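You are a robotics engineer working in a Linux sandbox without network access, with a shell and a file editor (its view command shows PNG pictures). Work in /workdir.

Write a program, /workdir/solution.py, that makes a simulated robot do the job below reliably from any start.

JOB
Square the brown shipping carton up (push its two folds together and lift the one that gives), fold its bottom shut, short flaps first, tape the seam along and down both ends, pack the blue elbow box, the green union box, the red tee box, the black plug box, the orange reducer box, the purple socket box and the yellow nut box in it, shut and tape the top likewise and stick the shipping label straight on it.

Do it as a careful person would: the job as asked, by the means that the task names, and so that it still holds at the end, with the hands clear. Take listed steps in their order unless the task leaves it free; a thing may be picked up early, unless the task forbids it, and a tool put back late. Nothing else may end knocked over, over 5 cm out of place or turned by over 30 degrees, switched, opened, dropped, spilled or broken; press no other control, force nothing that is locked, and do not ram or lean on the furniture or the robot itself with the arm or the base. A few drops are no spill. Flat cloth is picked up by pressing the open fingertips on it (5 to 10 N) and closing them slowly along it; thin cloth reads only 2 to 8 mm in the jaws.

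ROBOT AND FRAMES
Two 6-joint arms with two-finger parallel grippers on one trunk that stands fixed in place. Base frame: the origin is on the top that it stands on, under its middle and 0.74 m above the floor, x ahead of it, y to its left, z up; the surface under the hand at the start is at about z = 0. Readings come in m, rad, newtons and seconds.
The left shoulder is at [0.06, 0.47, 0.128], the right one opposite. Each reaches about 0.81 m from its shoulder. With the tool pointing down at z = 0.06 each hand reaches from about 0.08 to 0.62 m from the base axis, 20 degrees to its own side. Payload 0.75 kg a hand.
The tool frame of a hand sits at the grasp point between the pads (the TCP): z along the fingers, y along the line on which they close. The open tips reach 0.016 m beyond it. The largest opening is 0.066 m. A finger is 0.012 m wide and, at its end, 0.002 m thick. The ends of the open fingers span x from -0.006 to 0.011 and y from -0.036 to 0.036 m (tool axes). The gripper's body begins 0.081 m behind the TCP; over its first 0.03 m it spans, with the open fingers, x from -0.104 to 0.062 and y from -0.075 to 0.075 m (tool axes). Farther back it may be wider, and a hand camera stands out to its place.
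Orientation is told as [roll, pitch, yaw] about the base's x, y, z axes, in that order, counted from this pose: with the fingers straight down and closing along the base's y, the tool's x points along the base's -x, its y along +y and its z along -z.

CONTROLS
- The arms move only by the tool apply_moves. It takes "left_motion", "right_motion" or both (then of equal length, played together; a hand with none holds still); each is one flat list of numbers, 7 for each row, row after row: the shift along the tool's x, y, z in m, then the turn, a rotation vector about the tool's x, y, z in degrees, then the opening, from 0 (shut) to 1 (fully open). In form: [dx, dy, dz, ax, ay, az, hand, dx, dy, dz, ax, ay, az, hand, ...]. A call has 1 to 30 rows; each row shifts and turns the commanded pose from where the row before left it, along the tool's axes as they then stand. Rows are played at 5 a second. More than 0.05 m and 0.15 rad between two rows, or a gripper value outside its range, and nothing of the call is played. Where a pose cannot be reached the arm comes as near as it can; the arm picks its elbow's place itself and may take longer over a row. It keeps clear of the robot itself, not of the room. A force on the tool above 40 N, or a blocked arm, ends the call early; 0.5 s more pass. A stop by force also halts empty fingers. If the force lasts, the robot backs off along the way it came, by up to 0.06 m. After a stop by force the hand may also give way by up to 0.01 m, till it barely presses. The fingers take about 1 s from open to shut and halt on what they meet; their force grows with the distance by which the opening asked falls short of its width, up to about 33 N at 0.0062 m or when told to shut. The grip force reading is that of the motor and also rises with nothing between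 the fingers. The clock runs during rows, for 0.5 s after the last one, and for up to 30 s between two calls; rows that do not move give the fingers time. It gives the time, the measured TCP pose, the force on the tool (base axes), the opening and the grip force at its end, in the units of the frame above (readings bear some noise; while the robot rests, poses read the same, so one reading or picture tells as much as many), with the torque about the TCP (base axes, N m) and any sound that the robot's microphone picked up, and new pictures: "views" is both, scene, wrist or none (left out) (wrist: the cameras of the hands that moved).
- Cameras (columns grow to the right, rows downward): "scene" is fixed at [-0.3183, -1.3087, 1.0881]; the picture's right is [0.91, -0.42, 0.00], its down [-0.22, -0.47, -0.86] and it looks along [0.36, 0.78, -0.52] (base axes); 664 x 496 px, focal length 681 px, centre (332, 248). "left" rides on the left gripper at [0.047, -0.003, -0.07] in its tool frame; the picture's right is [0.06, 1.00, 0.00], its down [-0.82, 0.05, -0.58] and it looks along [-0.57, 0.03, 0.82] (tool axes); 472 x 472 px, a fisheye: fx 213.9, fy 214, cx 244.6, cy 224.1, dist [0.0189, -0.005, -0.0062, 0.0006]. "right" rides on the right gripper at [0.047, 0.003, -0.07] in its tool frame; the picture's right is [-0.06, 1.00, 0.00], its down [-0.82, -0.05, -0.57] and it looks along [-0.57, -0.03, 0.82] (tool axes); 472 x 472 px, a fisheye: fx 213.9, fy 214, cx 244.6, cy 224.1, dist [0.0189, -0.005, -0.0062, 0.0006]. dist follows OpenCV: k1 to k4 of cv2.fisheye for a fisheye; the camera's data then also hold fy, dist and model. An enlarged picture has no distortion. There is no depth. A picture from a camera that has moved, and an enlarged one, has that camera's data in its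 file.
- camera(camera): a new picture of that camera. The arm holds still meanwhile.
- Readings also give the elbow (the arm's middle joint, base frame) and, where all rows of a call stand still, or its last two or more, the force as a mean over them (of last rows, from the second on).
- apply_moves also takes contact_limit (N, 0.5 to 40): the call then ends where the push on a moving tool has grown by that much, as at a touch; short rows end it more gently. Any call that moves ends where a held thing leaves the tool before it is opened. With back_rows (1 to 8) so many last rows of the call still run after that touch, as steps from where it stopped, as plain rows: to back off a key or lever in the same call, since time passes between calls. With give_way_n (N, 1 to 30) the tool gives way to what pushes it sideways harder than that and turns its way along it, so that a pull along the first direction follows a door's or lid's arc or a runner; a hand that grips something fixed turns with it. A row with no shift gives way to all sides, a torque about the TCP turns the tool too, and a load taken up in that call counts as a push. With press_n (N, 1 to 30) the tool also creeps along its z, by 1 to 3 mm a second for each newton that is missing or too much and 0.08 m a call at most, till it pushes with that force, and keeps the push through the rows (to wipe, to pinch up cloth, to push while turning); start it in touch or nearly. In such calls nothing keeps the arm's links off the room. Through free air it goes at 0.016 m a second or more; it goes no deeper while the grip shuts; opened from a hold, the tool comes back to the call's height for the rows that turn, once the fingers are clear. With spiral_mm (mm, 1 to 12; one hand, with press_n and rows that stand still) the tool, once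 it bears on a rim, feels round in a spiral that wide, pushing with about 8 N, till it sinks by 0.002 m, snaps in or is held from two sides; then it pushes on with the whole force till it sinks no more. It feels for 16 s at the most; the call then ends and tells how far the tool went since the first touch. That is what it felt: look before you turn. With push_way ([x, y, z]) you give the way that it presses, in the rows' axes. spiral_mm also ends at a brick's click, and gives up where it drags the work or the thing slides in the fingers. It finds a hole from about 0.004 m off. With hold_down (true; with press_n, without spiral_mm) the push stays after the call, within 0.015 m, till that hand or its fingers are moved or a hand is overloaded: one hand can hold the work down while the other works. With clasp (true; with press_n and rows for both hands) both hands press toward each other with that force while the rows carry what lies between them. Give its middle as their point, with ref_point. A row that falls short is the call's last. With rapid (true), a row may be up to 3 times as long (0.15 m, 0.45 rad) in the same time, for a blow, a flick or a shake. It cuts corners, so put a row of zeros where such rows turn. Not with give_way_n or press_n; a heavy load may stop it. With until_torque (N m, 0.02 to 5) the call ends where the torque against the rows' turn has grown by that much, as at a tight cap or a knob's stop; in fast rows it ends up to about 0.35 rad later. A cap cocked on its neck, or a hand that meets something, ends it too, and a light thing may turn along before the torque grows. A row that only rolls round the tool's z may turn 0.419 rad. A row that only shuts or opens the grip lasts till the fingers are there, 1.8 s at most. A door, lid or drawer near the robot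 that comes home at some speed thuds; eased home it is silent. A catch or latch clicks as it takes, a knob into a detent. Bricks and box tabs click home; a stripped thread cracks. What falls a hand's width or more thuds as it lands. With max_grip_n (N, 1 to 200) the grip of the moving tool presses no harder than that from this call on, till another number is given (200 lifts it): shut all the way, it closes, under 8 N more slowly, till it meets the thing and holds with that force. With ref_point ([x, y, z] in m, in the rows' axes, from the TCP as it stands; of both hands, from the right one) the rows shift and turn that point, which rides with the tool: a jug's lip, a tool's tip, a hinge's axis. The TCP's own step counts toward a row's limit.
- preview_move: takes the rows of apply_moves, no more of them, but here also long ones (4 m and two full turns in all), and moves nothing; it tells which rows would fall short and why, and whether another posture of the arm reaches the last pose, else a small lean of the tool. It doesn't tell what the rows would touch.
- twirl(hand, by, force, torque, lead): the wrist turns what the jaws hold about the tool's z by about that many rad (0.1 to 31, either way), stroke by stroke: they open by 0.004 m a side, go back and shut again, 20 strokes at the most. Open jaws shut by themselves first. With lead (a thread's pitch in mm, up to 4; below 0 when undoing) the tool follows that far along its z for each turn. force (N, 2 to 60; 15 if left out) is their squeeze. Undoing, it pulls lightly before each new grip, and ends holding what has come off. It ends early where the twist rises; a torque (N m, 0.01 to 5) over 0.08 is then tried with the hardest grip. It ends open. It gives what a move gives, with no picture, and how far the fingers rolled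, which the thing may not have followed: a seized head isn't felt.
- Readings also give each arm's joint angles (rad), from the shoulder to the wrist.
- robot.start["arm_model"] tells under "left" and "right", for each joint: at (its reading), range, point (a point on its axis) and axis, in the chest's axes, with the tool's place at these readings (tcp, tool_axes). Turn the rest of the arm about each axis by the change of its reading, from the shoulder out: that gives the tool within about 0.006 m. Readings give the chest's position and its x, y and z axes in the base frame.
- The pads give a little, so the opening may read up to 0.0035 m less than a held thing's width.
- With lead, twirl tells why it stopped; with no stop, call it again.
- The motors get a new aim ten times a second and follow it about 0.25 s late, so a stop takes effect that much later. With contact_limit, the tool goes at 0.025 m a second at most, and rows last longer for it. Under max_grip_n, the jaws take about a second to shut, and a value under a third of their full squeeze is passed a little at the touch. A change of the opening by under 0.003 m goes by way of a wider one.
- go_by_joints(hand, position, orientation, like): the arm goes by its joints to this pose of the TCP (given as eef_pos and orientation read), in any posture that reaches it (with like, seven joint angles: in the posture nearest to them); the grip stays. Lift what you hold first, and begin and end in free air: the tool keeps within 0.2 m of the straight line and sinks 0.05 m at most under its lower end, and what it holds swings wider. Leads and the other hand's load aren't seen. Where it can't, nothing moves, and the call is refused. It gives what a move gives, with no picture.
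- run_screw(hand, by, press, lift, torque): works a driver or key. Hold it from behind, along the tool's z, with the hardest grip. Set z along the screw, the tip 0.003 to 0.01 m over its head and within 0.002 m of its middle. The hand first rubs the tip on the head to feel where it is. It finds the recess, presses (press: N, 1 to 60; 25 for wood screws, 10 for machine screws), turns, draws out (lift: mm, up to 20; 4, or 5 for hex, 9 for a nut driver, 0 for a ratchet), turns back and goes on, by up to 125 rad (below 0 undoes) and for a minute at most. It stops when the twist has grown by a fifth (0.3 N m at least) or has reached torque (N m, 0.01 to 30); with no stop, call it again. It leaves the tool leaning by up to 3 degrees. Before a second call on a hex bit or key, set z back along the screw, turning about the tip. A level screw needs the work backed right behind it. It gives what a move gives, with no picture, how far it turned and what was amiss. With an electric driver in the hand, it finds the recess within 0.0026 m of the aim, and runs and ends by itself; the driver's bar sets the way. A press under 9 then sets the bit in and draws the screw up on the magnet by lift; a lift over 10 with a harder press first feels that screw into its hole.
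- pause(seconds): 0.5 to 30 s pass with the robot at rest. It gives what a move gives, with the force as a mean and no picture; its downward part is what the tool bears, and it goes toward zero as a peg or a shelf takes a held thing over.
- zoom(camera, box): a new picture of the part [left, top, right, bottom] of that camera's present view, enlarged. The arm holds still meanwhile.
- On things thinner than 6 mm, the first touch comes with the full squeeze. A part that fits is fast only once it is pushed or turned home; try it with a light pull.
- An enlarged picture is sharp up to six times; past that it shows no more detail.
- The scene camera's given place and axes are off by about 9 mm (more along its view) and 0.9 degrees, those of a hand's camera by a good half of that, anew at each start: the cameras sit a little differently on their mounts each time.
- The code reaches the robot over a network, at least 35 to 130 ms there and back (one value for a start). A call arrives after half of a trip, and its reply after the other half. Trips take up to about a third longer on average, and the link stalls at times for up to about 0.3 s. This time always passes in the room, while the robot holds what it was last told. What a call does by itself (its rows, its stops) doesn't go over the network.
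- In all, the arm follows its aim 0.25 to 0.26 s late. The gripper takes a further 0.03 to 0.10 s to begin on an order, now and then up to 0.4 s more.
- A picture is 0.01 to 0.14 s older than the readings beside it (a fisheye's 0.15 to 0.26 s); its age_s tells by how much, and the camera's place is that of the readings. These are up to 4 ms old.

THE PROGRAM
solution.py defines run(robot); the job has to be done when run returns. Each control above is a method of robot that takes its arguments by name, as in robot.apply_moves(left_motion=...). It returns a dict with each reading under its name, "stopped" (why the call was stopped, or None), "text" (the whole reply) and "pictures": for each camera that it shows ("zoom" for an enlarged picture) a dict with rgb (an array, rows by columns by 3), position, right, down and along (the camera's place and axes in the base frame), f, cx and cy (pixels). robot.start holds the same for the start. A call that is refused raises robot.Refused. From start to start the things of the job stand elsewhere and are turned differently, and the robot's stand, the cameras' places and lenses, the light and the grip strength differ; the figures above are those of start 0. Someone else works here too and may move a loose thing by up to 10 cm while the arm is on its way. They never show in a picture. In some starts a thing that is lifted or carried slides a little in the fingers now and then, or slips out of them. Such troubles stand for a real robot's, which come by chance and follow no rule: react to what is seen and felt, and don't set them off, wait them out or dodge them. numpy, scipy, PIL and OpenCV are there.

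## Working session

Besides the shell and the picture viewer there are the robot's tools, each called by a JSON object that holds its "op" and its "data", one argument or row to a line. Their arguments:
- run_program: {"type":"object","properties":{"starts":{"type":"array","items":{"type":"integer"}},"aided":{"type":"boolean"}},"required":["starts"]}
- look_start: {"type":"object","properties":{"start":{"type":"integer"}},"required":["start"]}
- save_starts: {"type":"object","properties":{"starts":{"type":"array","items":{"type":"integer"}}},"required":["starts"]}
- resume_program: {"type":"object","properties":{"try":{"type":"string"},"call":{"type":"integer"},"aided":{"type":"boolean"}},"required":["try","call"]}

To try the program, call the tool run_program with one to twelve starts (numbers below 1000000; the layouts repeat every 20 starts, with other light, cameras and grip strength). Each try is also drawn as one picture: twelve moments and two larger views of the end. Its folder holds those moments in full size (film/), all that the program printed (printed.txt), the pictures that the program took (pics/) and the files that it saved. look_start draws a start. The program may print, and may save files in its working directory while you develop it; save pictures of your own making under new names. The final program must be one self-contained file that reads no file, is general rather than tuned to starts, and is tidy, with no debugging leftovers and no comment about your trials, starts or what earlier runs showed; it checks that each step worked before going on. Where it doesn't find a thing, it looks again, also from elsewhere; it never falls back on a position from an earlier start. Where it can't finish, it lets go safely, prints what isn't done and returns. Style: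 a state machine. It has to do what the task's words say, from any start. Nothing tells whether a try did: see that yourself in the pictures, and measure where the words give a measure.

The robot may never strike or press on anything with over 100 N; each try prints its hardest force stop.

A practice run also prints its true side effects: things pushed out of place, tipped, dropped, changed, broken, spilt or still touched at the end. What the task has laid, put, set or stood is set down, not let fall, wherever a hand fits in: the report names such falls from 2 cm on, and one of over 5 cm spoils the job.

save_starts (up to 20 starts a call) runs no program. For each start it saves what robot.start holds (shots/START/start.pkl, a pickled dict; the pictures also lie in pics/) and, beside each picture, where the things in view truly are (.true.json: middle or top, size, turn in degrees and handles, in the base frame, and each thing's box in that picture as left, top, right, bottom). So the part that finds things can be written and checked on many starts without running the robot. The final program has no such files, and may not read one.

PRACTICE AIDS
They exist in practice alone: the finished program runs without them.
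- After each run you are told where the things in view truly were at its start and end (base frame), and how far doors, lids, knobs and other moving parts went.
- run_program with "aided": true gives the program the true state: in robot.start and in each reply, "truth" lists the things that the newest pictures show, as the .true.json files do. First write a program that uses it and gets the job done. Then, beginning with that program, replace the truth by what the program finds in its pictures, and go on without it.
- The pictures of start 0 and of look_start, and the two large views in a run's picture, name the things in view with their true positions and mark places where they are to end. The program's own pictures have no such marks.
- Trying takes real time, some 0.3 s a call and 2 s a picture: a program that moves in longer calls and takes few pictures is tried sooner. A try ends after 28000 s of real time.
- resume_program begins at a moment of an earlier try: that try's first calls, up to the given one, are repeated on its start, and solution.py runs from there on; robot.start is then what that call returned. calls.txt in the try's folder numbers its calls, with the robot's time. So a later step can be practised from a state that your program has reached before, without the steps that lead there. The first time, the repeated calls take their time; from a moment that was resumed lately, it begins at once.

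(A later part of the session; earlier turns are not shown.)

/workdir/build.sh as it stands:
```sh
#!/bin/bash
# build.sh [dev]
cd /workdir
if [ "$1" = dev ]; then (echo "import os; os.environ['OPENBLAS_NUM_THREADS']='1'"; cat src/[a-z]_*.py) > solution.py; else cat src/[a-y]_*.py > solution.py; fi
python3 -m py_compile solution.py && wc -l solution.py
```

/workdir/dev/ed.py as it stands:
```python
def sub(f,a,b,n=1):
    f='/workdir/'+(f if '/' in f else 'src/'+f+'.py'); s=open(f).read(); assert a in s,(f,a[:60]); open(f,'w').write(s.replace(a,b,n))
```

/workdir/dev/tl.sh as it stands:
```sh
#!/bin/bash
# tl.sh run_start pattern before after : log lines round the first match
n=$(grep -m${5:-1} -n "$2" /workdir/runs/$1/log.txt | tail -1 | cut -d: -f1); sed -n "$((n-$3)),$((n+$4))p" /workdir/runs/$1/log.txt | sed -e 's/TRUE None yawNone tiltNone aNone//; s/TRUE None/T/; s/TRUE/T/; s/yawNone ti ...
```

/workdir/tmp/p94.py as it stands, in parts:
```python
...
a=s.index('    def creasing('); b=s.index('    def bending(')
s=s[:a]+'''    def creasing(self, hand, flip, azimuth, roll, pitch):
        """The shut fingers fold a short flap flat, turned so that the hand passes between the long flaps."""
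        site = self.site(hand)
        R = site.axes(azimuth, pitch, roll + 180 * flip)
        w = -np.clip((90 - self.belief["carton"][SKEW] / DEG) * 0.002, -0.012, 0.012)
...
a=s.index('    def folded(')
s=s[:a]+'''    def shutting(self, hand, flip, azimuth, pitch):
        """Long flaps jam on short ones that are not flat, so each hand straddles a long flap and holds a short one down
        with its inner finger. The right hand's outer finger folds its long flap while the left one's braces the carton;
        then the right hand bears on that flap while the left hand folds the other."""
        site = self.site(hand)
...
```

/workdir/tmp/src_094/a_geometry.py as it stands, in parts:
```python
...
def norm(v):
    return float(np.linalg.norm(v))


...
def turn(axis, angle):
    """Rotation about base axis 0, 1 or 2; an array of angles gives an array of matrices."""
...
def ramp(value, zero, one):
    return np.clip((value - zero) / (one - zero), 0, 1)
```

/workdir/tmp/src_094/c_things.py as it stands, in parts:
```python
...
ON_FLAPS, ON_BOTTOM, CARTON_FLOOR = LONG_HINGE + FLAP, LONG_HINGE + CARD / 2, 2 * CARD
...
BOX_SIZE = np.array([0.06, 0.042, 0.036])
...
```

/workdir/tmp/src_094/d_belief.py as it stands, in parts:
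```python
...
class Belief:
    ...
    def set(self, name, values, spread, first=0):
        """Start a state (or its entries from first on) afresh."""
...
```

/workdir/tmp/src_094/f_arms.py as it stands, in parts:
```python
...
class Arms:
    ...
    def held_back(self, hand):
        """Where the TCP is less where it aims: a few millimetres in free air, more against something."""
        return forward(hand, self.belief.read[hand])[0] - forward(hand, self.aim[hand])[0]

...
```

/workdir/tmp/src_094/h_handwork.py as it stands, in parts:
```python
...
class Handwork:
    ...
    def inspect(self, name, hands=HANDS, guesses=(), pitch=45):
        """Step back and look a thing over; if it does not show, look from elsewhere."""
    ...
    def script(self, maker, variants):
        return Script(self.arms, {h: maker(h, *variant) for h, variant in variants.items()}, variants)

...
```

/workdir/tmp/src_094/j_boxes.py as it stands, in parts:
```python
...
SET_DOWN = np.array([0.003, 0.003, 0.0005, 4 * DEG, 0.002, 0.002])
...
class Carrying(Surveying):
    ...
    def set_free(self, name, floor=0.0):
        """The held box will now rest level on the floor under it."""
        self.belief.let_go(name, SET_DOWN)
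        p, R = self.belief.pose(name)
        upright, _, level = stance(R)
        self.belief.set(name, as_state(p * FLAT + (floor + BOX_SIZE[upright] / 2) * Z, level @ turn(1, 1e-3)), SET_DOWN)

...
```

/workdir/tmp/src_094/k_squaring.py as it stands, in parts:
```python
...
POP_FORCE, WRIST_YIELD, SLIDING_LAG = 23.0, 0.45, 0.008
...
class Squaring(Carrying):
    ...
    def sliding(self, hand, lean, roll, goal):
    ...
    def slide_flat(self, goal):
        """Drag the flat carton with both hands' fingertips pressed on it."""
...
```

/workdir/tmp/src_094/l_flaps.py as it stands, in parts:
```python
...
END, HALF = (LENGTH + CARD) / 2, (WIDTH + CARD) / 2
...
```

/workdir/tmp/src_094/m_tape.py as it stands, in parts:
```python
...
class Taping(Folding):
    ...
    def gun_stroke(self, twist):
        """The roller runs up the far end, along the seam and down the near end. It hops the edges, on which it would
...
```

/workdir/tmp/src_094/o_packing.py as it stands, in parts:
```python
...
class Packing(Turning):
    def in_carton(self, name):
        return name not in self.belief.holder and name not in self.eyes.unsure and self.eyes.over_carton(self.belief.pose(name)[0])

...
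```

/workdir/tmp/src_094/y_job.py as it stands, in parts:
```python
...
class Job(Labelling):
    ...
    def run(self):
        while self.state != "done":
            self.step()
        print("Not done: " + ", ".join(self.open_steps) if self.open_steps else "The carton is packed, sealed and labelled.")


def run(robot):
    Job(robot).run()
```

```bash
cd /workdir && sed -n 1,300p src/f_arms.py
```

```text
# ---------------------------------------------------------------- moving the arms

Pose = collections.namedtuple("Pose", "p R opening", defaults=(None, None, None))
TIP_AT = np.array([0.003, 0, TIP])
GUN_FLATNESS = 0.48  # carried flatter than this, the gun twists out of true by its own weight


def tip_pose(point, R, opening=None):
    """The pose that brings the middle of the fingertips to a point."""
    return Pose(point - R @ TIP_AT, R, opening)


def shifted(pose, shift):
    return pose._replace(p=pose.p + shift)


def between(a, b, t):
    return Pose(a.p + t * (b.p - a.p), a.R @ rot(t * rotvec(a.R.T @ b.R)), b.opening)


def steps_between(a, b, step, angle):
    return max(1, int(np.ceil(max(norm(b.p - a.p) / step, norm(rotvec(a.R.T @ b.R)) / angle) - 1e-6)))


def joint_leg(a, b, step):
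    """Postures from a to b; where the wrist straightens, it alone moves, since its roll is not defined there."""
    corners = [a, b]
    if a[4] * b[4] < 0:
        straight, bend = a + (b - a) * a[4] / (a[4] - b[4]), np.eye(6)[4] * np.sign(a[4])
        corners = [a, straight + min(0.2, abs(a[4])) * bend, straight - min(0.2, abs(b[4])) * bend, b]
    parts = [np.linspace(u, v, int(np.abs((v - u) * [2, 2, 1.7, 0.9, 1, 0.7]).max() / step) + 2)[1:]
             for u, v in zip(corners, corners[1:])]
    return np.vstack(parts)


class Room:
    """What one arm has to keep clear of."""

    def __init__(self, arms, hand, ignore=(), touch=(), other=True):
        """Things, or (thing, part) pairs, can be ignored; those to touch concern all but the fingers and their load."""
        belief, self.hand = arms.belief, hand
        self.opening = max(arms.opening[hand], arms.width(hand))
        self.carried, self.base = arms.carried(hand), belief.base(hand)
        solids, self.touched = ARM_BASE[hand] + ARM_BASE[OTHER[hand]] + POLE + arms.keep_out, []
        for name in belief.things():
            if name not in belief.holder and name not in ignore:
                own = [solid for i, solid in enumerate(belief.solids([name])) if (name, i) not in ignore]
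                self.touched += range(len(solids), len(solids) + len(own)) if name in touch else []
                solids = solids + own
        self.halves = np.array([solid.half for solid, _, _ in solids])
        self.axes = np.hstack([R for _, R, _ in solids])
        self.origins = np.concatenate([p @ R for _, R, p in solids])
        self.walls, self.guard, self.has_gun = arms.walls, arms.guard, belief.held_by(hand) == "gun"
        self.other = arms.balls(OTHER[hand])[None] if other else None

    def balls(self, q, opening=None):
        balls = arm_balls(self.hand, q, self.opening if opening is None else opening, self.carried)
        balls[..., :3] = balls[..., :3] @ self.base[0].T + self.base[1]
        return balls

    def guard_gaps(self, balls):
        """The robot will not bring a hand into a cylinder round its own shoulder."""
        balls = balls[:, UPPER_BALLS:LOAD.start]
        away = balls[..., :3] - SHOULDER[self.hand]
        outside = np.stack([np.linalg.norm(away[..., :2], axis=2) - self.guard, away[..., 2]], axis=2)
        return (distance_outside(outside) - balls[..., 3]).min(axis=1)

    def gaps(self, q, opening=None, on_bench=False):
        """The least free space round the arm in each of an array of true postures."""
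        balls = self.balls(q, opening)
        centres, radii = balls[..., :3], balls[..., 3]
        outside = np.abs(centres @ self.axes - self.origins).reshape(*radii.shape, -1, 3) - self.halves
        gaps = distance_outside(outside) - radii[..., None]
        gaps[:, :UPPER_BALLS, :len(ARM_BASE[self.hand])] = 1
        gaps[:, :, :2 * len(ARM_BASE[self.hand]) + len(POLE)] -= 0.008
        gaps[:, FINGERS, self.touched] = gaps[:, LOAD, self.touched] = 1
        above = centres[..., 2] - radii
        if on_bench:
            above[:, FINGERS] = above[:, LOAD] = 1
        least = [gaps.min(axis=(1, 2)), above.min(axis=1),
                 ((self.walls - centres[..., :2]).min(axis=2) - radii).min(axis=1),
                 ball_gaps(balls[:, :ARM_BALLS - 2], balls[:, ARM_BALLS:]), self.guard_gaps(balls)]
        if self.has_gun and not on_bench:
            flatness = np.abs(unit(centres[:, -1] - centres[:, -2])[:, 2])
            least.append(0.022 + 0.15 * (GUN_FLATNESS - flatness))
        if self.other is not None:
            least.append(ball_gaps(balls, self.other))
        return np.min(least, axis=0)

    def route(self, start, goal, rng):
        """Corners of a clear path in joint space (a two-sided random tree, then shortened), or None."""
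        end_gaps = self.gaps(np.array([start, goal]))

        def clear(a, b):
            q = joint_leg(a, b, 0.07)
            needed = np.minimum.reduce([np.full(len(q), 0.022)] + [
                gap - 0.002 + 0.03 * np.abs(q - end).max(axis=1) for end, gap in zip((start, goal), end_gaps)])
            return all((self.gaps(q[k::3]) >= needed[k::3]).all() for k in range(min(3, len(q))))

        def branch(tree, k):
            return (branch(tree, tree[k][1]) if k else []) + [tree[k][0]]

        def nearest(tree, q):
            return int(np.argmin([np.abs(node - q).sum() for node, _ in tree]))

        if clear(start, goal):
            return [start, goal]
        trees = [[(start, 0)], [(goal, 0)]]
        for k in range(700):
            tree, far = trees[k % 2], trees[1 - k % 2]
            aim = start + (goal - start) * rng.random() + rng.normal(size=6) * [0.5, 0.4, 0.4, 0.7, 0.7, 0.9] * (0.6 + k / 250)
            parent = nearest(tree, aim)
            stride = aim - tree[parent][0]
            q = tree[parent][0] + stride * min(1, rng.choice([0.25, 0.6, 1.5]) / np.abs(stride).max())
            if joint_margin(q) < 0.08 or q[2] < 0.35 or abs(q[4]) < 0.2 or not clear(tree[parent][0], q):
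                continue
            tree.append((q, parent))
            joint = nearest(far, q)
            if clear(q, far[joint][0]):
                path = branch(tree, len(tree) - 1) + branch(far, joint)[::-1]
                return self.shorten(path[::-1] if k % 2 else path, clear)
        return None

    @staticmethod
    def shorten(path, clear):
        short, i = [path[0]], 0
        while i < len(path) - 1:
            i = next(j for j in range(len(path) - 1, i, -1) if j == i + 1 or clear(path[i], path[j]))
            short.append(path[i])
        for _ in range(2):
            for i in range(1, len(short) - 1):
                q = (2 * short[i] + short[i - 1] + short[i + 1]) / 4
                if abs(q[4]) > 0.2 and clear(short[i - 1], q) and clear(q, short[i + 1]):
                    short[i] = q
        return short


Choice = collections.namedtuple("Choice", "score start postures openings option")


class Arms:
    """Moves the true hands: the reading errors and the joints' lag are allowed for."""

    def __init__(self, robot, belief):
        self.robot, self.belief, self.reply = robot, belief, robot.start
        self.rng = np.random.default_rng(0)
        self.walls, self.guard, self.keep_out = np.array([0.665, 0.585]), 0.115, []
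        self.opening = {h: min(FULL_OPENING, self.reply[h + "_width"]) for h in HANDS}
        self.command, self.aim, self.way, self.adrift = {}, {}, {}, set()
        self.heard, self.held_width, self.shunned = "", {}, []
        self.take(self.reply)
        for h in HANDS:
            self.start_from_reading(h)

    def take(self, reply):
        self.reply = {k: v for k, v in reply.items() if k != "pictures"}
        self.heard += reply.get("text") or ""
        for h in HANDS:
            joints = read_joints(reply, h)
            exact = inverse(h, *read_pose(reply, h), joints)
            self.belief.note_posture(h, joints if exact is None or np.abs(exact - joints).max() > 0.02 else exact)
            self.belief.set(h + " fingers", [max(0, reply[h + "_width"])], [0.0003])

    def settle(self, hand, picture):
        """A hand camera's picture tells where the arm has come to rest."""
        R = frame(picture["along"], np.array(picture["down"], float)) @ CAMERA_AXES[hand].T
        q = inverse(hand, np.array(picture["position"]) - R @ CAMERA_AT[hand], R, self.belief.read[hand])
        if q is not None and np.abs(q - self.belief.read[hand]).max() < 0.2:
            self.belief.note_posture(hand, q)

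    def start_from_reading(self, hand):
        self.command[hand] = read_pose(self.reply, hand)
        self.aim[hand], self.way[hand] = self.belief.read[hand].copy(), np.zeros(6)
        self.adrift.add(hand)

    def width(self, hand):
        return self.reply[hand + "_width"]

    def posture(self, hand):
        """The true posture that an arm aims at."""
        return self.aim[hand] + self.belief.joint_error(hand, self.aim[hand])

    def pose_of(self, hand, q):
        p, R = forward(hand, q)
        base_R, base_p = self.belief.base(hand)
        return Pose(base_R @ p + base_p, base_R @ R, self.opening[hand])

    def pose(self, hand):
        return self.pose_of(hand, self.posture(hand))

    def held_back(self, hand):
        """Where the TCP is less where it aims: a few millimetres in free air, more against something."""
        return forward(hand, self.belief.read[hand])[0] - forward(hand, self.aim[hand])[0]

    def postures_for(self, hand, pose):
        base_R, base_p = self.belief.base(hand)
        return postures(hand, (pose.p - base_p) @ base_R, base_R.T @ pose.R)

    def solve(self, hand, pose, near):
        q = min(self.postures_for(hand, pose), key=lambda q: np.abs(q - near).sum(), default=None)
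        return None if q is None or np.abs(q - near).max() > 1.6 else q

    def carried(self, hand):
        """Balls round what a hand holds, in its tool frame."""
        balls = []
        for name, holder in self.belief.holder.items():
            if holder == hand and name in CARRIED_BALLS:
                state, own = self.belief[name], CARRIED_BALLS[name]
                balls.append(np.column_stack([state[:3] + own[:, :3] @ attitude(state).T, own[:, 3]]))
        return balls

    def balls(self, hand):
        balls = arm_balls(hand, self.belief.true_joints(hand), self.width(hand), self.carried(hand))[0]
        base_R, base_p = self.belief.base(hand)
        balls[:, :3] = balls[:, :3] @ base_R.T + base_p
        return balls

    def limit_margin(self, hand, q):
        """Room to the joints' limits, to a stretched elbow and, with the gun, to what the shoulder can lift."""
        q = np.atleast_2d(q) - self.belief[hand][OFFSET]
        margins = [joint_margin(q).min(), q[:, 2].min() - 0.3]
        if self.belief.held_by(hand) == "gun":
            margins.append(0.2 * (SHOULDER_TORQUE - gravity_torques(hand, q, MASS["gun"])[:, 1].max()))
        return min(margins)

    def rate(self, hand, options, room, count, least=0.001):
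        """So many of the best usable ways to play one of the options (cost, poses, ...), the best first."""
        hopes, choices, here = [], [], self.posture(hand)
        for option in options:
            cost, poses = option[:2]
            for path in self.postures_for(hand, Pose(np.array([pose.p for pose in poses]), np.array([pose.R for pose in poses]))):
                margin = min(self.limit_margin(hand, path), np.abs(path[:, 4]).min() - 0.06)
                if margin > 0.03 and np.abs(np.diff(path, axis=0)).max(initial=0) < 1.6:
                    failed = sum(ramp(np.abs(path - q).max(axis=1).min(), 0.6, 0.15) for h, q in self.shunned if h == hand)
                    hopes.append((min(margin / 0.2, 1), cost + 0.01 * np.abs(path[0] - here).sum() + 0.2 * failed, path, option))
        for ease, cost, path, option in sorted(hopes, key=lambda hope: hope[1] - hope[0]):
            if len(choices) >= count and choices[count - 1].score >= ease - cost:
                break
            openings = np.array([pose.opening or 0.0 for pose in option[1]])
            if self.belief.held_by(hand):
                openings = np.maximum(openings, self.width(hand))
            gap = room.gaps(path, openings, on_bench=True).min()
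            if gap > least:
                choices.append(Choice(min(ease, gap / 0.02) - cost, path[0], path, openings, option))
                choices.sort(key=lambda choice: -choice.score)
        return choices[:count]

    def choose(self, options, ignore=(), touch=(), other=True):
        """The best choice for each hand that has options; two hands' poses are paired off and must stay apart."""
        def rank(pair):
            scores = [choice.score for choice, _ in pair]
            return min(scores) + 0.3 * max(scores)

        alone, choices, solid = len(options) == 1, {}, slice(LOAD.start if "label" in self.belief.holder else None)
        for h in sorted(options, reverse=True):
            room = Room(self, h, ignore, touch, other=other and alone)
            choices[h] = [(choice, room.balls(choice.postures, choice.openings)[:, solid])
                          for choice in self.rate(h, options[h], room, 1 if alone else 10)]
            if not choices[h]:
                raise NoWay(f"the {h} arm has no way to do this")
            if alone:
                return {h: choices[h][0][0]}
        best = -np.inf, None
        for pair in sorted(itertools.product(*(choices[h] for h in HANDS)), key=rank, reverse=True):
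            gap = ball_gaps(*(balls for _, balls in pair)).min() if rank(pair) + 0.6 > best[0] else 0
            if gap > 0:
                best = max(best, (rank(pair) + 0.6 * min(1, gap / 0.015), pair), key=lambda scored: scored[0])
        if best[1] is None:
            raise NoWay("the arms have no way to do this together")
        return {h: choice for h, (choice, _) in zip(HANDS, best[1])}

    def play(self, plans, **options):
        """Run rows of (true posture, opening) for one or both hands. Tells whether they ran to their end."""
        count = max(len(plan) for plan in plans.values())
        rows, ways = [], {h: self.way[h] for h in plans}
        last = {h: (Pose(*self.command[h]), self.aim[h]) for h in plans}
        for k in range(count):
            row = {}
            for h, plan in plans.items():
                q, opening = plan[min(k, len(plan) - 1)]
                aim = q - self.belief.joint_error(h, q - self.belief[h][OFFSET])
                ways[h] = np.clip(ways[h] + (aim - last[h][1]) / 0.002, -1, 1)
                lag = joint_lag(gravity_torques(h, aim, self.belief.load[h]), ways[h])
                row[h] = Pose(*forward(h, aim - lag), opening), aim, ways[h]
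            parts = max(steps_between(last[h][0], row[h][0], 0.047, 0.145) for h in plans)
            rows += [{h: (between(last[h][0], row[h][0], i / parts), *row[h][1:]) for h in plans}
                     for i in range(1, parts + 1)]
            last = row
        for first in range(0, len(rows), 30):
            motions = {h + "_motion": [] for h in plans}
            for row in rows[first:first + 30]:
                for h, (pose, self.aim[h], self.way[h]) in row.items():
                    p, R = self.command[h]
                    numbers = np.r_[(pose.p - p) @ R, rotvec(R.T @ pose.R) / DEG, np.clip(pose.opening / FULL_OPENING, 0, 1)]
                    motions[h + "_motion"] += np.round(numbers, 7).tolist()
                    self.command[h], self.opening[h] = pose[:2], pose.opening
            self.take(self.robot.apply_moves(views="none", **motions, **options))
            astray = [h for h in plans if norm(self.held_back(h)) > 0.06
                      or np.abs(self.belief.read[h] - self.aim[h]).max() > 0.6]
            if self.reply["stopped"] or astray:
```

```bash
cd /workdir && grep -n "TROUBLE" runs/094_start66/log.txt | cut -c1-200; dev/tl.sh 094_start66 "TROUBLE" 14 3 1 | cut -c1-260; grep -n "def set_free" -A14 src/j_boxes.py; grep -n "SET_DOWN" src/*.py
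```

```text
248:#285 t559 TROUBLE follow:1335 < run:1706 < script_run:3613 < put_gun_back:2777 < do_return_gun:3314 :: a move was stopped: stopped in row 7 (right hand): the force on the tool passed its limit at 
#270 t527 apply_moves heard: rip
#270 t527 down roller[-126 -1 -37] rot[-2 -53 1] r[-8 -1 -4] w23 T [322 -34 126] yaw-39.0 a88
#271 t529 off roller[-146 3 -33] rot[-2 -43 0] r[0 -2 -4] w23 T [322 -34 126] yaw-39.0 a88
#272 t532 apply_moves heard: snap
#272 t532 tear roller[-130 11 84] rot[0 0 1] r[2 -1 -5] w23 T [322 -34 126] yaw-39.0 a88
#274 t534 leave roller[-76 12 93] rot[1 5 1] l[1 1 0] w0 r[2 -2 -6] w23 T [322 -34 127] yaw-39.0 a88
#274 t534 ===== return_gun cpu 29 pics 95 real 999
#276 t534 look rs 4.7s car 87/106 UNSURE ['gun']
#276 t534 carton [326 -35 126] [-39 0 0] sk88 up[90 89 91 89] | T [322 -34 127] yaw-39.0 a88
#276 t534 go r -0.11 [-13, 0, 90, 0] q[0.6 0.4 1.8 -0.4 2.1 -2.1]
#282 t556 look rs 0.2s car 32/38 gun 112/152[,6,-2,1] 
#284 t556 look rs 0.1s car 33/38 gun 108/153[,5,-2,1] 
#285 t559 apply_moves STOP stopped in row 7 (right hand):  at 63 N (
#285 t559 TROUBLE follow < run < put_gun_back < do_return_gun:3314 :: a move was stopped: stopped in row 7 (right hand):  at 63 N (
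#285 t559 ===== recover cpu 35 pics 101 real 1048
#286 t560 down r[-1 1 -2] w22 T [322 -34 127] yaw-39.0 a88
#286 t560 ===== return_gun cpu 35 pics 101 real 1050
199:    def set_free(self, name, floor=0.0):
200-        """The held box will now rest level on the floor under it."""
201-        self.belief.let_go(name, SET_DOWN)
202-        p, R = self.belief.pose(name)
203-        upright, _, level = stance(R)
204-        self.belief.set(name, as_state(p * FLAT + (floor + BOX_SIZE[upright] / 2) * Z, level @ turn(1, 1e-3)), SET_DOWN)
205-
206-    def lay_down(self, name, hand):
207-        """Lower a held thing onto whatever is under it, and let go."""
208-        pose, balls = self.arms.pose(hand), self.arms.balls(hand)[LOAD]
209-        solids = self.belief.solids([n for n in self.belief.things() if n in THINGS and n not in self.belief.holder])
210-        drop = min(min(ball[2], cast(ball[:3], -Z[None], solids)[0][0]) - ball[3] for ball in balls)
211-        self.arms.follow(step=0.01, must=False, **{hand: [Pose(pose.p - max(0, drop) * Z)]})
212-        self.belief.let_go(name, JUST_FOUND)
213-        self.arms.grip(**{hand: FULL_OPENING})
src/j_boxes.py:4:SET_DOWN = np.array([0.003, 0.003, 0.0005, 4 * DEG, 0.002, 0.002])
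src/j_boxes.py:178:                self.belief.let_go(name, SET_DOWN)
src/j_boxes.py:201:        self.belief.let_go(name, SET_DOWN)
src/j_boxes.py:204:        self.belief.set(name, as_state(p * FLAT + (floor + BOX_SIZE[upright] / 2) * Z, level @ turn(1, 1e-3)), SET_DOWN)
```

```bash
cd /workdir && grep -n "TROUBLE" runs/094_start66/log.txt | cut -c200-700; sed -n 249,275p runs/094_start66/log.txt | cut -c1-220; grep -h "go r" runs/094_start*/log.txt | grep -E "\[-?[0-9]+, -?[0-9]+, -?[0-9]+, [0-9.]+\]" | cut -c1-120 | head -50
```

```text
 63 N (the readings are from after the stop); the commanded pose is now the measured one
#285 t559 ===== recover cpu 35 pics 101 real 1048
#286 t560    down  r[-1  1 -2] w22 TRUE [322 -34 127] yaw-39.0 tilt90 a88 bB90 fB90 lB90 rB90
#286 t560 ===== return_gun cpu 35 pics 101 real 1050
#288 t560 look rs 0.1s car 33/38 gun 102/146[,6,-2,1] 
#288 t560   go r -0.26 [-8, 0, -90, 1] q[-0.3  0.1  2.2 -2.3 -1.7 -0.7]
#293 t574 look rs 0.1s car 34/38 gun 144/218[,6,-4,0] 
#295 t574 look rs 0.1s car 33/38 gun 150/220[,5,-4,0] 
#296 t581    down  r[1 1 3] w22 TRUE [322 -34 127] yaw-39.0 tilt90 a88 bB90 fB90 lB90 rB90
#297 t582    open  r[0 1 2] w46 TRUE [322 -34 127] yaw-39.0 tilt90 a88 bB90 fB90 lB90 rB90
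#298 t584    leave  r[-2 -2  0] w46 TRUE [322 -34 127] yaw-39.0 tilt90 a88 bB90 fB90 lB90 rB90
#300 t584 look rs 0.2s car 42/48 
#300 t584       carton [324 -36 126] [-39   0   0] sk88 up[88 89 91 89] | TRUE [322 -34 127] yaw-39.0 tilt90 a88 bB90 fB90 lB90 rB90
#300 t584 ===== check_tape cpu 36 pics 109 real 1097
#300 t584   go l 0.95  q[-1.5 -0.1  1.6  0.4  1.3 -0.8] r 0.72  q[ 0.4  0.6  0.6  0.6  2.  -1.4]
#307 t596 look lrs 0.2s car 211/243 
#307 t596       carton [325 -35 126] [-39   0   0] sk88 up[88 89 91 89] | TRUE [322 -34 127] yaw-39.0 tilt90 a88 bB90 fB90 lB90 rB90
#307 t596    cover [1. 1. 1.]
#307 t596 ===== turn_over cpu 36 pics 112 real 1116
#307 t596    place ('turn',) [  0.33  -0.02 -50.  ] [0.97] 0.5s
#307 t596   go l 0.98 [0, 0, 44, 0, [0.33, -0.02, -50.0]] q[-1.5 -0.1  2.   0.9  0.8 -1.3] r 0.99 [0, 0, 44, 0, [0.33, -0.02, -50.0]] q[ 0.4  0.8  0.7  0.8  1.9 -1.8]
#311 t599 look lrs 0.2s car 279/310 fee 103/158 
#311 t599       carton [325 -35 126] [-39   0   0] sk88 up[88 89 91 89] | TRUE [322 -34 127] yaw-39.0 tilt90 a88 lB90 rB90
#312 t601    meet  l[-1  0  0] w66 r[ 0  1 -1] w65 TRUE [322 -34 127] yaw-39.0 tilt90 a88 lB90 rB90
#313 t602    squeeze  l[-6 -1  1] w66 r[ 6 -3 -1] w66 TRUE [321 -36 127] yaw-38.0 tilt90 a88 lB90 rB90
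#314 t604    carry  l[-3 -1 -2] w66 r[ 8 -7 -4] w66 TRUE [328 -24 138] yaw-49.0 tilt89 a88 lB90 rB90
#315 t606    down  l[-2 -1  2] w65 r[ 9 -7  0] w66 TRUE [330 -22 126] yaw-49.0 tilt90 a88 lB90 rB90
#316 t608    leave  l[-1 -1  0] w65 r[ 1 -1 -3] w66 TRUE [328 -22 127] yaw-49.0 tilt90 a88 bB90 lB90 rB90
#275 t530   go r 0.32 [18, 0, -90, 0] q[-0.5  0.3  2.   0.5  1.9  2. ]
#572 t1062   go r 0.04 [18, 0, -90, 0] q[-0.5  0.3  2.   0.5  1.9  2.1]
#293 t544   go r 0.54 [8, 0, -90, 0.5] q[-0.3  0.3  2.   0.5  1.9  2.1]
#583 t1060   go r 0.49 [13, 0, -90, 0] q[-0.4  0.3  2.   0.5  1.9  2.1]
#276 t534   go r -0.11 [-13, 0, 90, 0] q[ 0.6  0.4  1.8 -0.4  2.1 -2.1]
#288 t560   go r -0.26 [-8, 0, -90, 1] q[-0.3  0.1  2.2 -2.3 -1.7 -0.7]
#612 t1150   go r -0.21 [-8, 0, -90, 0.5] q[-0.3  0.1  2.3 -2.3 -1.6 -0.8]
#244 t463   go r -0.03 [-13, 0, 90, 0] q[ 0.5  0.4  1.7 -0.4  2.1 -2.2]
#284 t543   go r 0.00 [-13, 0, 90, 0] q[ 0.5  0.4  1.7 -0.4  2.1 -2.2]
#338 t660   go r 0.11 [18, 0, -90, 0] q[-0.2  0.4  1.8  0.6  1.9  2.2]
#268 t525   go r 0.27 [-13, -60, -30, 0] q[-0.3  0.1  1.9  1.4  1.6 -2.5]
#272 t537   go r 0.40 [-8, -60, -30, 0] q[-0.3  0.1  1.9  1.3  1.6 -2.5]
#579 t1040   go r 0.28 [-13, -60, -30, 0] q[-0.3  0.1  1.9  1.3  1.5 -2.5]
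#585 t1048   go r 0.59 [-4, 0, 90, 0] q[ 0.5  0.5  1.5 -0.7  2.  -2.3]
#269 t490   go r 0.24 [-13, 0, 90, 0] q[ 0.6  0.3  1.9 -0.5  2.  -2.2]
#532 t952   go r 0.32 [18, 0, -90, 0] q[-0.3  0.3  1.9  0.5  1.9  2. ]
#252 t502   go r 0.65 [8, 0, -90, 0] q[-0.4  0.5  1.6  0.7  2.   2.3]
#535 t1004   go r 0.65 [8, 0, -90, 0] q[-0.4  0.5  1.6  0.7  1.9  2.3]
#310 t584   go r 0.07 [18, 0, -90, 0] q[-0.2  0.3  2.   0.4  1.9  2.1]
#377 t732   go r 0.27 [18, 0, -90, 0] q[-0.3  0.2  2.1  0.5  1.9  2.1]
#671 t1190   go r 0.24 [18, 0, -90, 0] q[-0.3  0.2  2.1  0.5  1.9  2.1]
#976 t1720   go r 0.10 [18, 0, -90, 0] q[-0.2  0.3  2.1  0.4  1.9  2.1]
#1041 t1848   go r 0.08 [18, 0, -90, 0] q[-0.2  0.2  2.1  0.5  1.9  2.1]
#1109 t1989   go r 0.02 [18, 0, -90, 0] q[-0.2  0.3  2.   0.4  1.9  2.1]
#305 t517   go r -0.16 [-18, -60, -30, 0] q[-0.   0.2  1.8  1.5  1.4 -2.5]
#357 t631   go r 0.12 [-13, -60, -30, 0] q[ 0.   0.2  1.8  1.4  1.4 -2.4]
#693 t1180   go r 0.11 [-18, -60, -30, 0] q[ 0.   0.2  1.8  1.5  1.4 -2.5]
#295 t537   go r 0.28 [18, 0, -90, 0.5] q[-0.4  0.2  2.1  0.6  1.8  2.1]
#300 t559   go r 0.16 [-13, 0, 90, 0.5] q[ 0.7  0.1  2.1 -0.6  1.9 -2. ]
#309 t606   go r -0.05 [-8, 0, 90, 1] q[ 0.6  0.2  1.9 -0.5  2.1 -2.2]
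#377 t724   go r 0.26 [18, 0, -90, 0] q[-0.4  0.2  2.1  0.6  1.8  2.1]
#649 t1192   go r 0.21 [18, 0, -90, 0.5] q[-0.4  0.1  2.1  0.6  1.8  2.2]
#716 t1327   go r 0.00 [18, 0, -90, 0] q[-0.3  0.3  2.   0.5  1.9  2.1]
#721 t1342   go r 0.36 [18, 0, -90, 0] q[-0.4  0.2  2.1  0.6  1.8  2.1]
#367 t730   go r 0.49 [13, 0, -90, 0] q[-0.2  0.2  2.1  0.6  1.8  2.1]
#668 t1278   go r 0.41 [13, 0, -90, 0] q[-0.2  0.3  2.   0.5  1.9  2.1]
#284 t529   go r 0.27 [18, 0, -90, 0] q[-0.3  0.3  1.9  0.5  1.9  2.1]
#593 t1070   go r 0.22 [18, 0, -90, 0] q[-0.3  0.3  1.9  0.5  1.9  2.1]
```

```bash
cd /workdir && cat > tmp/p161.py <<'EOF'
import sys; sys.path.insert(0,'dev')
from ed import sub
# tape
sub('m_tape','''    def gun_stroke(self, twist):
        """The roller runs up the far end, along the seam and down the near end. It hops the edges, on which it would
        catch. Against the ends the gun gives in the fingers, so there the hand is twisted further to press it on."""
        site, hop = self.site("left"), self.edge_hop

        def at(s, z, tilt=0, twist=0):
            w = 0.002 + 0.005 * ramp(s, -0.08, -0.13)
''','''    def gun_stroke(self, twist, deeper=0.0):
        """The roller runs up the far end, along the seam and down the near end. It hops the edges, on which it would
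        catch. Against the ends the gun gives in the fingers, so there the hand is twisted further to press it on."""
        site, hop = self.site("left"), self.edge_hop

        def at(s, z, tilt=0, twist=0, w=0.0):
            w += -0.003 if s > END else 0.007 * ramp(s, -0.08, -0.13) - 0.001
            z -= deeper * (tilt > 30)
''')
sub('m_tape','''"climb": [at(0.12, -0.048, 14, twist + 2), at(0.12, 0.002 - hop, 14, twist + 5), at(0.114, 0.014, 5)],
''','''"climb": [at(0.12, -0.048, 14, twist + 2), at(0.12, 0.002 - hop, 14, twist + 5, w=-0.004),
                          at(0.114, 0.014, 5, w=-0.004)],
''')
sub('m_tape','''"tilt": [at(-0.132, -0.008, 26), at(-0.146, -0.008, 36)],
                "meet": [at(-0.134, -0.011, 49), at(-0.122, -0.014, 52)],
                "down": [at(-0.122, -0.014, 52, -twist - 4), at(-0.122, -0.046, 52, -twist - 4)],
''','''"tilt": [at(-0.132, -0.008, 26), at(-0.146, -0.009, 36)],
                "meet": [at(-0.134, -0.014, 49), at(-0.122, -0.017, 52)],
                "down": [at(-0.122, -0.017, 52, -twist - 4), at(-0.122, -0.048, 52, -twist - 4)],
''')
sub('m_tape','script.run("hold", step=0.01, slack=0.02)','script.run("hold", step=0.01, slack=0.027)')
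sub('m_tape','''        script.run("along", "anchor", "over", "tilt", step=0.008)
        for more in (0, 5, 10):
            script.stages["right"] = self.gun_stroke(twist + more)
''','''        script.run("along", step=0.008)
        deeper = np.clip(1.3 * (ROLLER_PRESS - arms.held_back("right")[2]), 0, 0.008)  # a light press: the roller rides high
        script.run("anchor", "over", "tilt", step=0.008)
        for more in range(3):
            script.stages["right"] = self.gun_stroke(twist + 5 * more, deeper + 0.004 * more)
''')
sub('m_tape','''GUN_IN_HAND = turn(1''','''ROLLER_PRESS = 0.01
GUN_IN_HAND = turn(1''')
sub('m_tape','''        ways = [(1.5 * cost + 0.1 * righted, *way, righted) for cost, *way in GUN_WAYS for righted in (0, 0.5, 1)]
''','''        ways = [(1.5 * cost + 0.1 * righted + 0.2 * (toward == 90), turned, swivel, toward, righted)
                for cost, turned, swivel, toward in GUN_WAYS for righted in (0, 0.5, 1)]
''')
sub('g_eyes','''                    names.remove(name)
                    self.unsure.add(name)
''','''                    self.unsure.add(name)
                    if name != "gun" or name not in belief.holder:
                        names.remove(name)
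''')
# packing
sub('o_packing','''        return max([CARTON_FLOOR] + [1''','''        felt = CARTON_FLOOR + BOX_SIZE[2] * (self.jams[s, w] > 1)
        return max([felt] + [1''')
sub('o_packing','''        script.run("down", step=0.012, slack=0.02)
        self.set_free(name, script.variants["left"][2])
        script.run("open", "leave", step=0.025)
''','''        slot, floor = script.variants["left"][1:3]
        try:
            script.run("down", step=0.012, slack=0.02)
        except Slipped:
            raise
        except Trouble:
            self.jams[slot] += self.arms.held_back("left")[2] > 0.02
            raise
        self.set_free(name, floor)
        set_down = belief[name].copy()
        script.run("open", "leave", step=0.025)
''')
sub('o_packing','''            self.inspect(name, ["left"], pitch=80)
''','''            self.inspect(name, ["left"], pitch=80)
        if self.in_carton(name) and norm(belief[name][:3] - set_down[:3]) > 0.025:  # taken for one of its neighbours
            belief.set(name, set_down, SET_DOWN)
''')
sub('y_job','self.failures, self.rounds = collections.Counter(), collections.Counter()','self.failures, self.rounds, self.jams = (collections.Counter() for _ in range(3))')
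# sliding
sub('k_squaring','def sliding(self, hand, lean, roll, goal):','def sliding(self, hand, lean, roll, goal, lag):')
sub('k_squaring','1 + SLIDING_LAG / max','1 + lag / max')
sub('k_squaring','def slide_flat(self, goal):\n        """Drag the flat carton with both hands\' fingertips pressed on it."""','def slide_flat(self, goal, lag):\n        """Drag the flat carton with both hands\' fingertips pressed on it; they overshoot by as much as it will lag."""')
sub('k_squaring','lean, roll, goal) for lean in','lean, roll, goal, lag) for lean in')
sub('k_squaring','self.slide_flat(goal)','self.slide_flat(goal, SLIDING_LAG + 0.004 * (3 - slides_left))')
sub('k_squaring','23.0, 0.45, 0.008','23.0, 0.45, 0.009')
EOF
python3 tmp/p161.py; grep -n "sliding\|slide_flat\|gun_stroke" src/*.py | cut -c1-170; grep -n "outlines" src/*.py dev/*.py | cut -c1-160; sed -n 300,433p src/f_arms.py
```

```text
src/k_squaring.py:43:        """The bench that is needed for sliding the flat carton to a place and for the left hand beside it."""
src/k_squaring.py:78:    def sliding(self, hand, lean, roll, goal, lag):
src/k_squaring.py:90:    def slide_flat(self, goal, lag):
src/k_squaring.py:94:        script = self.prepare("carton", self.sliding, dict.fromkeys(HANDS, variants))
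src/k_squaring.py:113:            self.slide_flat(goal, SLIDING_LAG + 0.004 * (3 - slides_left))
src/m_tape.py:109:    def gun_stroke(self, twist, deeper=0.0):
src/m_tape.py:152:        return self.gun_stroke(*variant) if hand == "right" else self.steadying(*variant)
src/m_tape.py:171:            script.stages["right"] = self.gun_stroke(twist)
src/m_tape.py:182:        script.stages["right"] = self.gun_stroke(twist)
src/m_tape.py:192:            script.stages["right"] = self.gun_stroke(twist + 5 * more, deeper + 0.004 * more)
src/e_view.py:141:    """Points on the visible outlines of some things, and the picture's edges near them."""
src/e_view.py:276:    """Refine the estimate with pictures (one per camera at the most) by the outlines of some things."""
src/e_view.py:282:        outlines = [o for o in (Outline(view, names) for view in views) if len(o.point)]
src/e_view.py:283:        if not outlines:
src/e_view.py:286:        name, part, share, alike = (np.concatenate([getattr(o, k) for o in outlines])
src/e_view.py:288:        grain = np.concatenate([np.hypot(0.45, 0.0008 * o.view.focal[0] / o.dist) for o in outlines])
src/e_view.py:289:        J = np.vstack([o.jacobian() for o in outlines])
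src/e_view.py:294:        offsets, strength, hidden = (np.concatenate(column) for column in zip(*(o.search(window) for o in outlines)))
src/e_view.py:313:    match.outlines = outlines
src/z_dev.py:67:    for o in getattr(match, 'outlines', []):
            if self.reply["stopped"] or astray:
                for h in HANDS if self.reply["stopped"] else plans:
                    self.start_from_reading(h)
                self.check_loads()
                return False
        self.check_loads()
        return True

    def hold(self, name, hand, spread):
        self.belief.take_up(name, hand, spread)
        self.held_width[hand] = self.width(hand)

    def check_loads(self):
        for h in HANDS:
            name = self.belief.held_by(h)
            if name and self.width(h) < self.held_width[h] - 0.012:
                raise Slipped(name)

    def follow(self, step=0.02, must=True, **paths):
        """Move on straight lines through true poses; both hands' lists are played stage by stage together."""
        now = {h: self.pose(h) for h in paths}
        near = {h: self.posture(h) for h in paths}
        plans = {h: [] for h in paths}
        for stage in itertools.zip_longest(*paths.values(), fillvalue=Pose()):
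            goals = {h: Pose(*(old if new is None else new for old, new in zip(now[h], pose)))
                     for h, pose in zip(paths, stage)}
            count = max(steps_between(now[h], goals[h], step, 0.04 + 3.5 * step) for h in paths)
            for h in paths:
                for i in range(1, count + 1):
                    pose = between(now[h], goals[h], i / count)
                    near[h] = self.solve(h, pose, near[h])
                    if near[h] is None or joint_margin(near[h] - self.belief[h][OFFSET]) < 0.012:
                        raise Trouble(f"the {h} arm cannot follow the path")
                    plans[h].append((near[h], pose.opening))
            now = goals
        done = self.play(plans)
        if must and not done:
            raise Trouble("a move was stopped: " + str(self.reply["stopped"]))
        return done

    def shun_postures(self):
        """What has just failed is better tried from other postures."""
        self.shunned += [(h, self.posture(h)) for h in HANDS]

    def learn_from_jam(self, hand):
        """A hand that falls short next to its own shoulder has to stay farther from it."""
        room = Room(self, hand)
        gap = room.guard_gaps(room.balls(self.posture(hand)))[0]
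        if gap < 0.015:
            self.guard += max(gap, 0) + 0.004

    def grip(self, **openings):
        self.play({h: [(self.posture(h), opening)] * 2 for h, opening in openings.items()})

    def pause(self, seconds):
        self.take(self.robot.pause(seconds=seconds))

    def regain(self, hand):
        """After a stop the robot's own aim is not known exactly; this sets it anew."""
        q = self.aim[hand]
        p, R = forward(hand, q - joint_lag(gravity_torques(hand, q, self.belief.load[hand]), np.zeros(6)))
        state = as_state(p, R @ FINGERS_DOWN)
        like = np.insert(q * ([-1, 1, 1, -1, 1, -1] if hand == "left" else 1), 2, 0)
        try:
            self.take(self.robot.go_by_joints(hand=hand, position=p.tolist(), orientation=state[[4, 5, 3]].tolist(),
                                              like=like.tolist()))
        except self.robot.Refused:
            return
        self.command[hand] = p, R
        self.adrift.discard(hand)
        if self.reply["stopped"]:
            self.start_from_reading(hand)

    def rows_along(self, hand, path, pace):
        dense = np.vstack([path[:1]] + [joint_leg(a, b, 0.02) for a, b in zip(path, path[1:])])
        elbow, _, tcp, frames = links(hand, dense)
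        turned = np.linalg.norm(np.diff(frames[5], axis=0), axis=(1, 2)) / np.sqrt(2)
        effort = np.max([np.linalg.norm(np.diff(tcp, axis=0), axis=1) / 0.04, turned / 0.135,
                         np.abs(np.diff(dense, axis=0)).max(axis=1) / 0.19], axis=0) / pace
        clock = np.r_[0, np.cumsum(effort)]
        count = int(clock[-1]) + 2
        speed = np.minimum(1, np.minimum(np.arange(count), np.arange(count)[::-1]) * 0.6 + 0.5)
        times = np.cumsum(speed) / speed.sum() * clock[-1]
        return np.column_stack([np.interp(times, clock, column) for column in dense.T])

    def travel(self, pace=1.0, ignore=(), **goals):
        """Bring one or both arms to true postures by planned paths that touch nothing."""
        for attempt in range(3):
            for h in goals:
                if h in self.adrift and Room(self, h, ignore).gaps(self.posture(h))[0] > 0.012:
                    self.regain(h)
            if all(self.run_plan(plan) for plan in self.plan(goals, pace, ignore)):
                short = [h for h in goals if norm(self.held_back(h)) > 0.012 + 0.03 * self.belief.load[h]]
                if not short:
                    return
                for h in short:
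                    self.start_from_reading(h)
        raise Trouble("an arm did not arrive")

    def run_plan(self, plan):
        """Play rows of postures. Arms that meet something go back a little the way they came."""
        plan = {h: np.vstack([self.posture(h), rows]) for h, rows in plan.items()}
        done = self.play({h: [(q, self.opening[h]) for q in rows[1:]] for h, rows in plan.items()})
        stopped = self.reply["stopped"]
        if stopped:
            reached = {h: np.abs(rows - self.posture(h)).sum(axis=1).argmin() for h, rows in plan.items()}
            self.play({h: [(q, self.opening[h]) for q in plan[h][:max(k, 1)][::-1][:4]] for h, k in reached.items()})
            if "upper arm" in stopped:
                self.walls[1] -= 0.01
            raise Trouble("an arm met something on its way")
        return done

    def plan(self, goals, pace, ignore):
        """Rows for the arms in turn, or for both at once where they stay well apart."""
        for order in itertools.permutations(goals):
            plans, rooms = {}, {}
            for h in order:
                rooms[h] = Room(self, h, ignore)
                if plans:
                    rooms[h].other = rooms[OTHER[h]].balls(goals[OTHER[h]])
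                path = rooms[h].route(self.posture(h), goals[h], self.rng)
                if path is None:
                    break
                plans[h] = self.rows_along(h, np.array(path), pace)
            else:
                if len(plans) == 2:
                    k = np.arange(max(len(rows) for rows in plans.values()))
                    gaps = ball_gaps(*(rooms[h].balls(plans[h][np.minimum(k, len(plans[h]) - 1)]) for h in HANDS))
                    if gaps.min() >= min(0.04, gaps[0], gaps[-1]):
                        return [plans]
                return [{h: plans[h]} for h in order]
        raise NoPath("no clear path")
```

```bash
cd /workdir && cat > tmp/p162.py <<'EOF'
import sys; sys.path.insert(0,'dev')
from ed import sub
sub('o_packing','''        except Slipped:
            raise
''','')
sub('m_tape','z -= deeper * (tilt > 30)','z -= deeper * (tilt > 40)')
EOF
python3 tmp/p162.py
sed -i 's#else cat src/\[a-y\]_\*.py > solution.py#else cat src/[a-y]_*.py | grep -v "match.outlines = outlines" > solution.py#' build.sh; ./build.sh
cat > dev/lint.py <<'EOF'
import re,ast,collections,tokenize,io
s=open('/workdir/solution.py').read()
t=ast.parse(s)
words=collections.Counter(tok.string for tok in tokenize.generate_tokens(io.StringIO(s).readline) if tok.type==tokenize.NAME)
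defs=[]
for n in ast.walk(t):
    if isinstance(n,(ast.FunctionDef,ast.ClassDef)): defs.append(n.name)
    if isinstance(n,ast.Name) and isinstance(n.ctx,ast.Store): defs.append(n.id)
    if isinstance(n,ast.Attribute) and isinstance(n.ctx,ast.Store): defs.append(n.attr)
    if isinstance(n,ast.alias): defs.append((n.asname or n.name).split('.')[0])
print('once:',sorted({d for d in defs if words[d]==1 and not d.startswith('do_')}))
for f in ast.walk(t):
    if isinstance(f,ast.FunctionDef):
        loads={n.id for n in ast.walk(f) if isinstance(n,ast.Name) and isinstance(n.ctx,ast.Load)}
        st={n.id for n in ast.walk(f) if isinstance(n,ast.Name) and isinstance(n.ctx,ast.Store)}|{a.arg for a in f.args.args}
        u=[x for x in st-loads if x not in('_','self','hand')]
        if u: print('unused in',f.name,u)
L=s.split('\n')
print('lines>120:',sum(len(l)>120 for l in L),'>130:',sum(len(l)>130 for l in L),'max',max(map(len,L)))
for i,l in enumerate(L):
    if len(l)>130: print(i+1,l)
EOF
python3 dev/lint.py; python3 -m pyflakes solution.py 2>&1 | head; grep -n "#" solution.py | grep -v "# -----" | cut -c1-200
```

```text
3491 solution.py
once: ['__contains__']
unused in patches ['count']
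unused in rows_along ['elbow']
unused in travel ['attempt']
lines>120: 77 >130: 14 max 151
1624             starts = [as_state(pivot @ p + slide, pivot @ R) for slide in slides for pivot in turn(1, np.arange(-56, 41, 8) * DEG)]
1715         steps += [{h: [between(path[k - 1], path[k], share)] for h, path in paths.items()} for k in (-2, -1) for share in (0.5, 1)]
2143                 self.belief[name][:] = as_state(place * FLAT + BOX_SIZE[stance(level)[0]] / 2 * Z, turn(2, place[2] * DEG) @ level)
2237         return [plot(np.r_[self.goal_place[:2], 0], (self.goal_place[2] + turned) * DEG, 0.36, 0.2) for turned in (0, 45, 90, 135)]
2253         for place in [start, *map(np.array, itertools.product((0.27, 0.3, 0.33), np.arange(0, 0.25, 0.02), range(-110, -69, 10)))]:
2331                     "over": over[1:-1], "farther": over[-1:], "back": over[-2::-1], "leave": [at(left_fold, -0.035, 0.07), at(left_fold, -0.03, 0.15)]}
2338         return {"hover": [hover], "down": down, "pop": [at(fold, -0.012, 0.013), at(fold, -0.018, 0.053)][:2 * (skew < STILL_FLAT)],
2547     CREASES = dict.fromkeys(HANDS, [(abs(azimuth) / 60 + abs(abs(roll) - 45) / 150 + abs(pitch - 52) / 60, flip, azimuth, roll, pitch)
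2548                                     for flip in (0, 1) for azimuth in (0, -10, -18) for roll in (45, -45, 70) for pitch in (52, 45)])
2947                 "squeeze": [at(first, azimuth)], "carry": carry, "down": [at(last - (0.004 if way else 0.001) * Z, goal[2], roll=turned)],
2991                 steps = [(self.creasing, self.CREASES, (0, 0), SHORT_FLAPS), (self.straddling, self.STRADDLES, (0, CREASED), UPPER_FLAPS)]
3015         for place in map(np.array, itertools.product(np.arange(0.29, 0.38, 0.02), np.arange(-0.06, 0.11, 0.02), range(-74, -33, 4))):
3065         return name not in self.belief.holder and name not in self.eyes.unsure and self.eyes.over_carton(self.belief.pose(name)[0])
3107         return min(self.score(self.packing, self.packings(BOXES[0], [slot], [CARTON_FLOOR], [1]), touch=["carton"]) for slot in SLOTS)
python3.13: No module named pyflakes
593:# hue and its tolerance (degrees), least and greatest saturation, least and greatest brightness
601:NEAREST = 0.036  # a camera shows nothing sharply that is nearer
1001:GUN_FLATNESS = 0.48  # carried flatter than this, the gun twists out of true by its own weight
2472:JAMMED = 0.015  # a short flap that holds a hand back by more has met the walls of a skewed carton
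2735:        for _ in range(3):  # each squeeze turns the handle straighter between the pads, until it gets no thinner
2868:        if "snap" in arms.heard:  # the strip has parted there, so the next one is to hop the edge more closely
2872:        deeper = np.clip(1.3 * (ROLLER_PRESS - arms.held_back("right")[2]), 0, 0.008)  # a light press: the roller rides high
3135:        if self.in_carton(name) and norm(belief[name][:3] - set_down[:3]) > 0.025:  # taken for one of its neighbours
```

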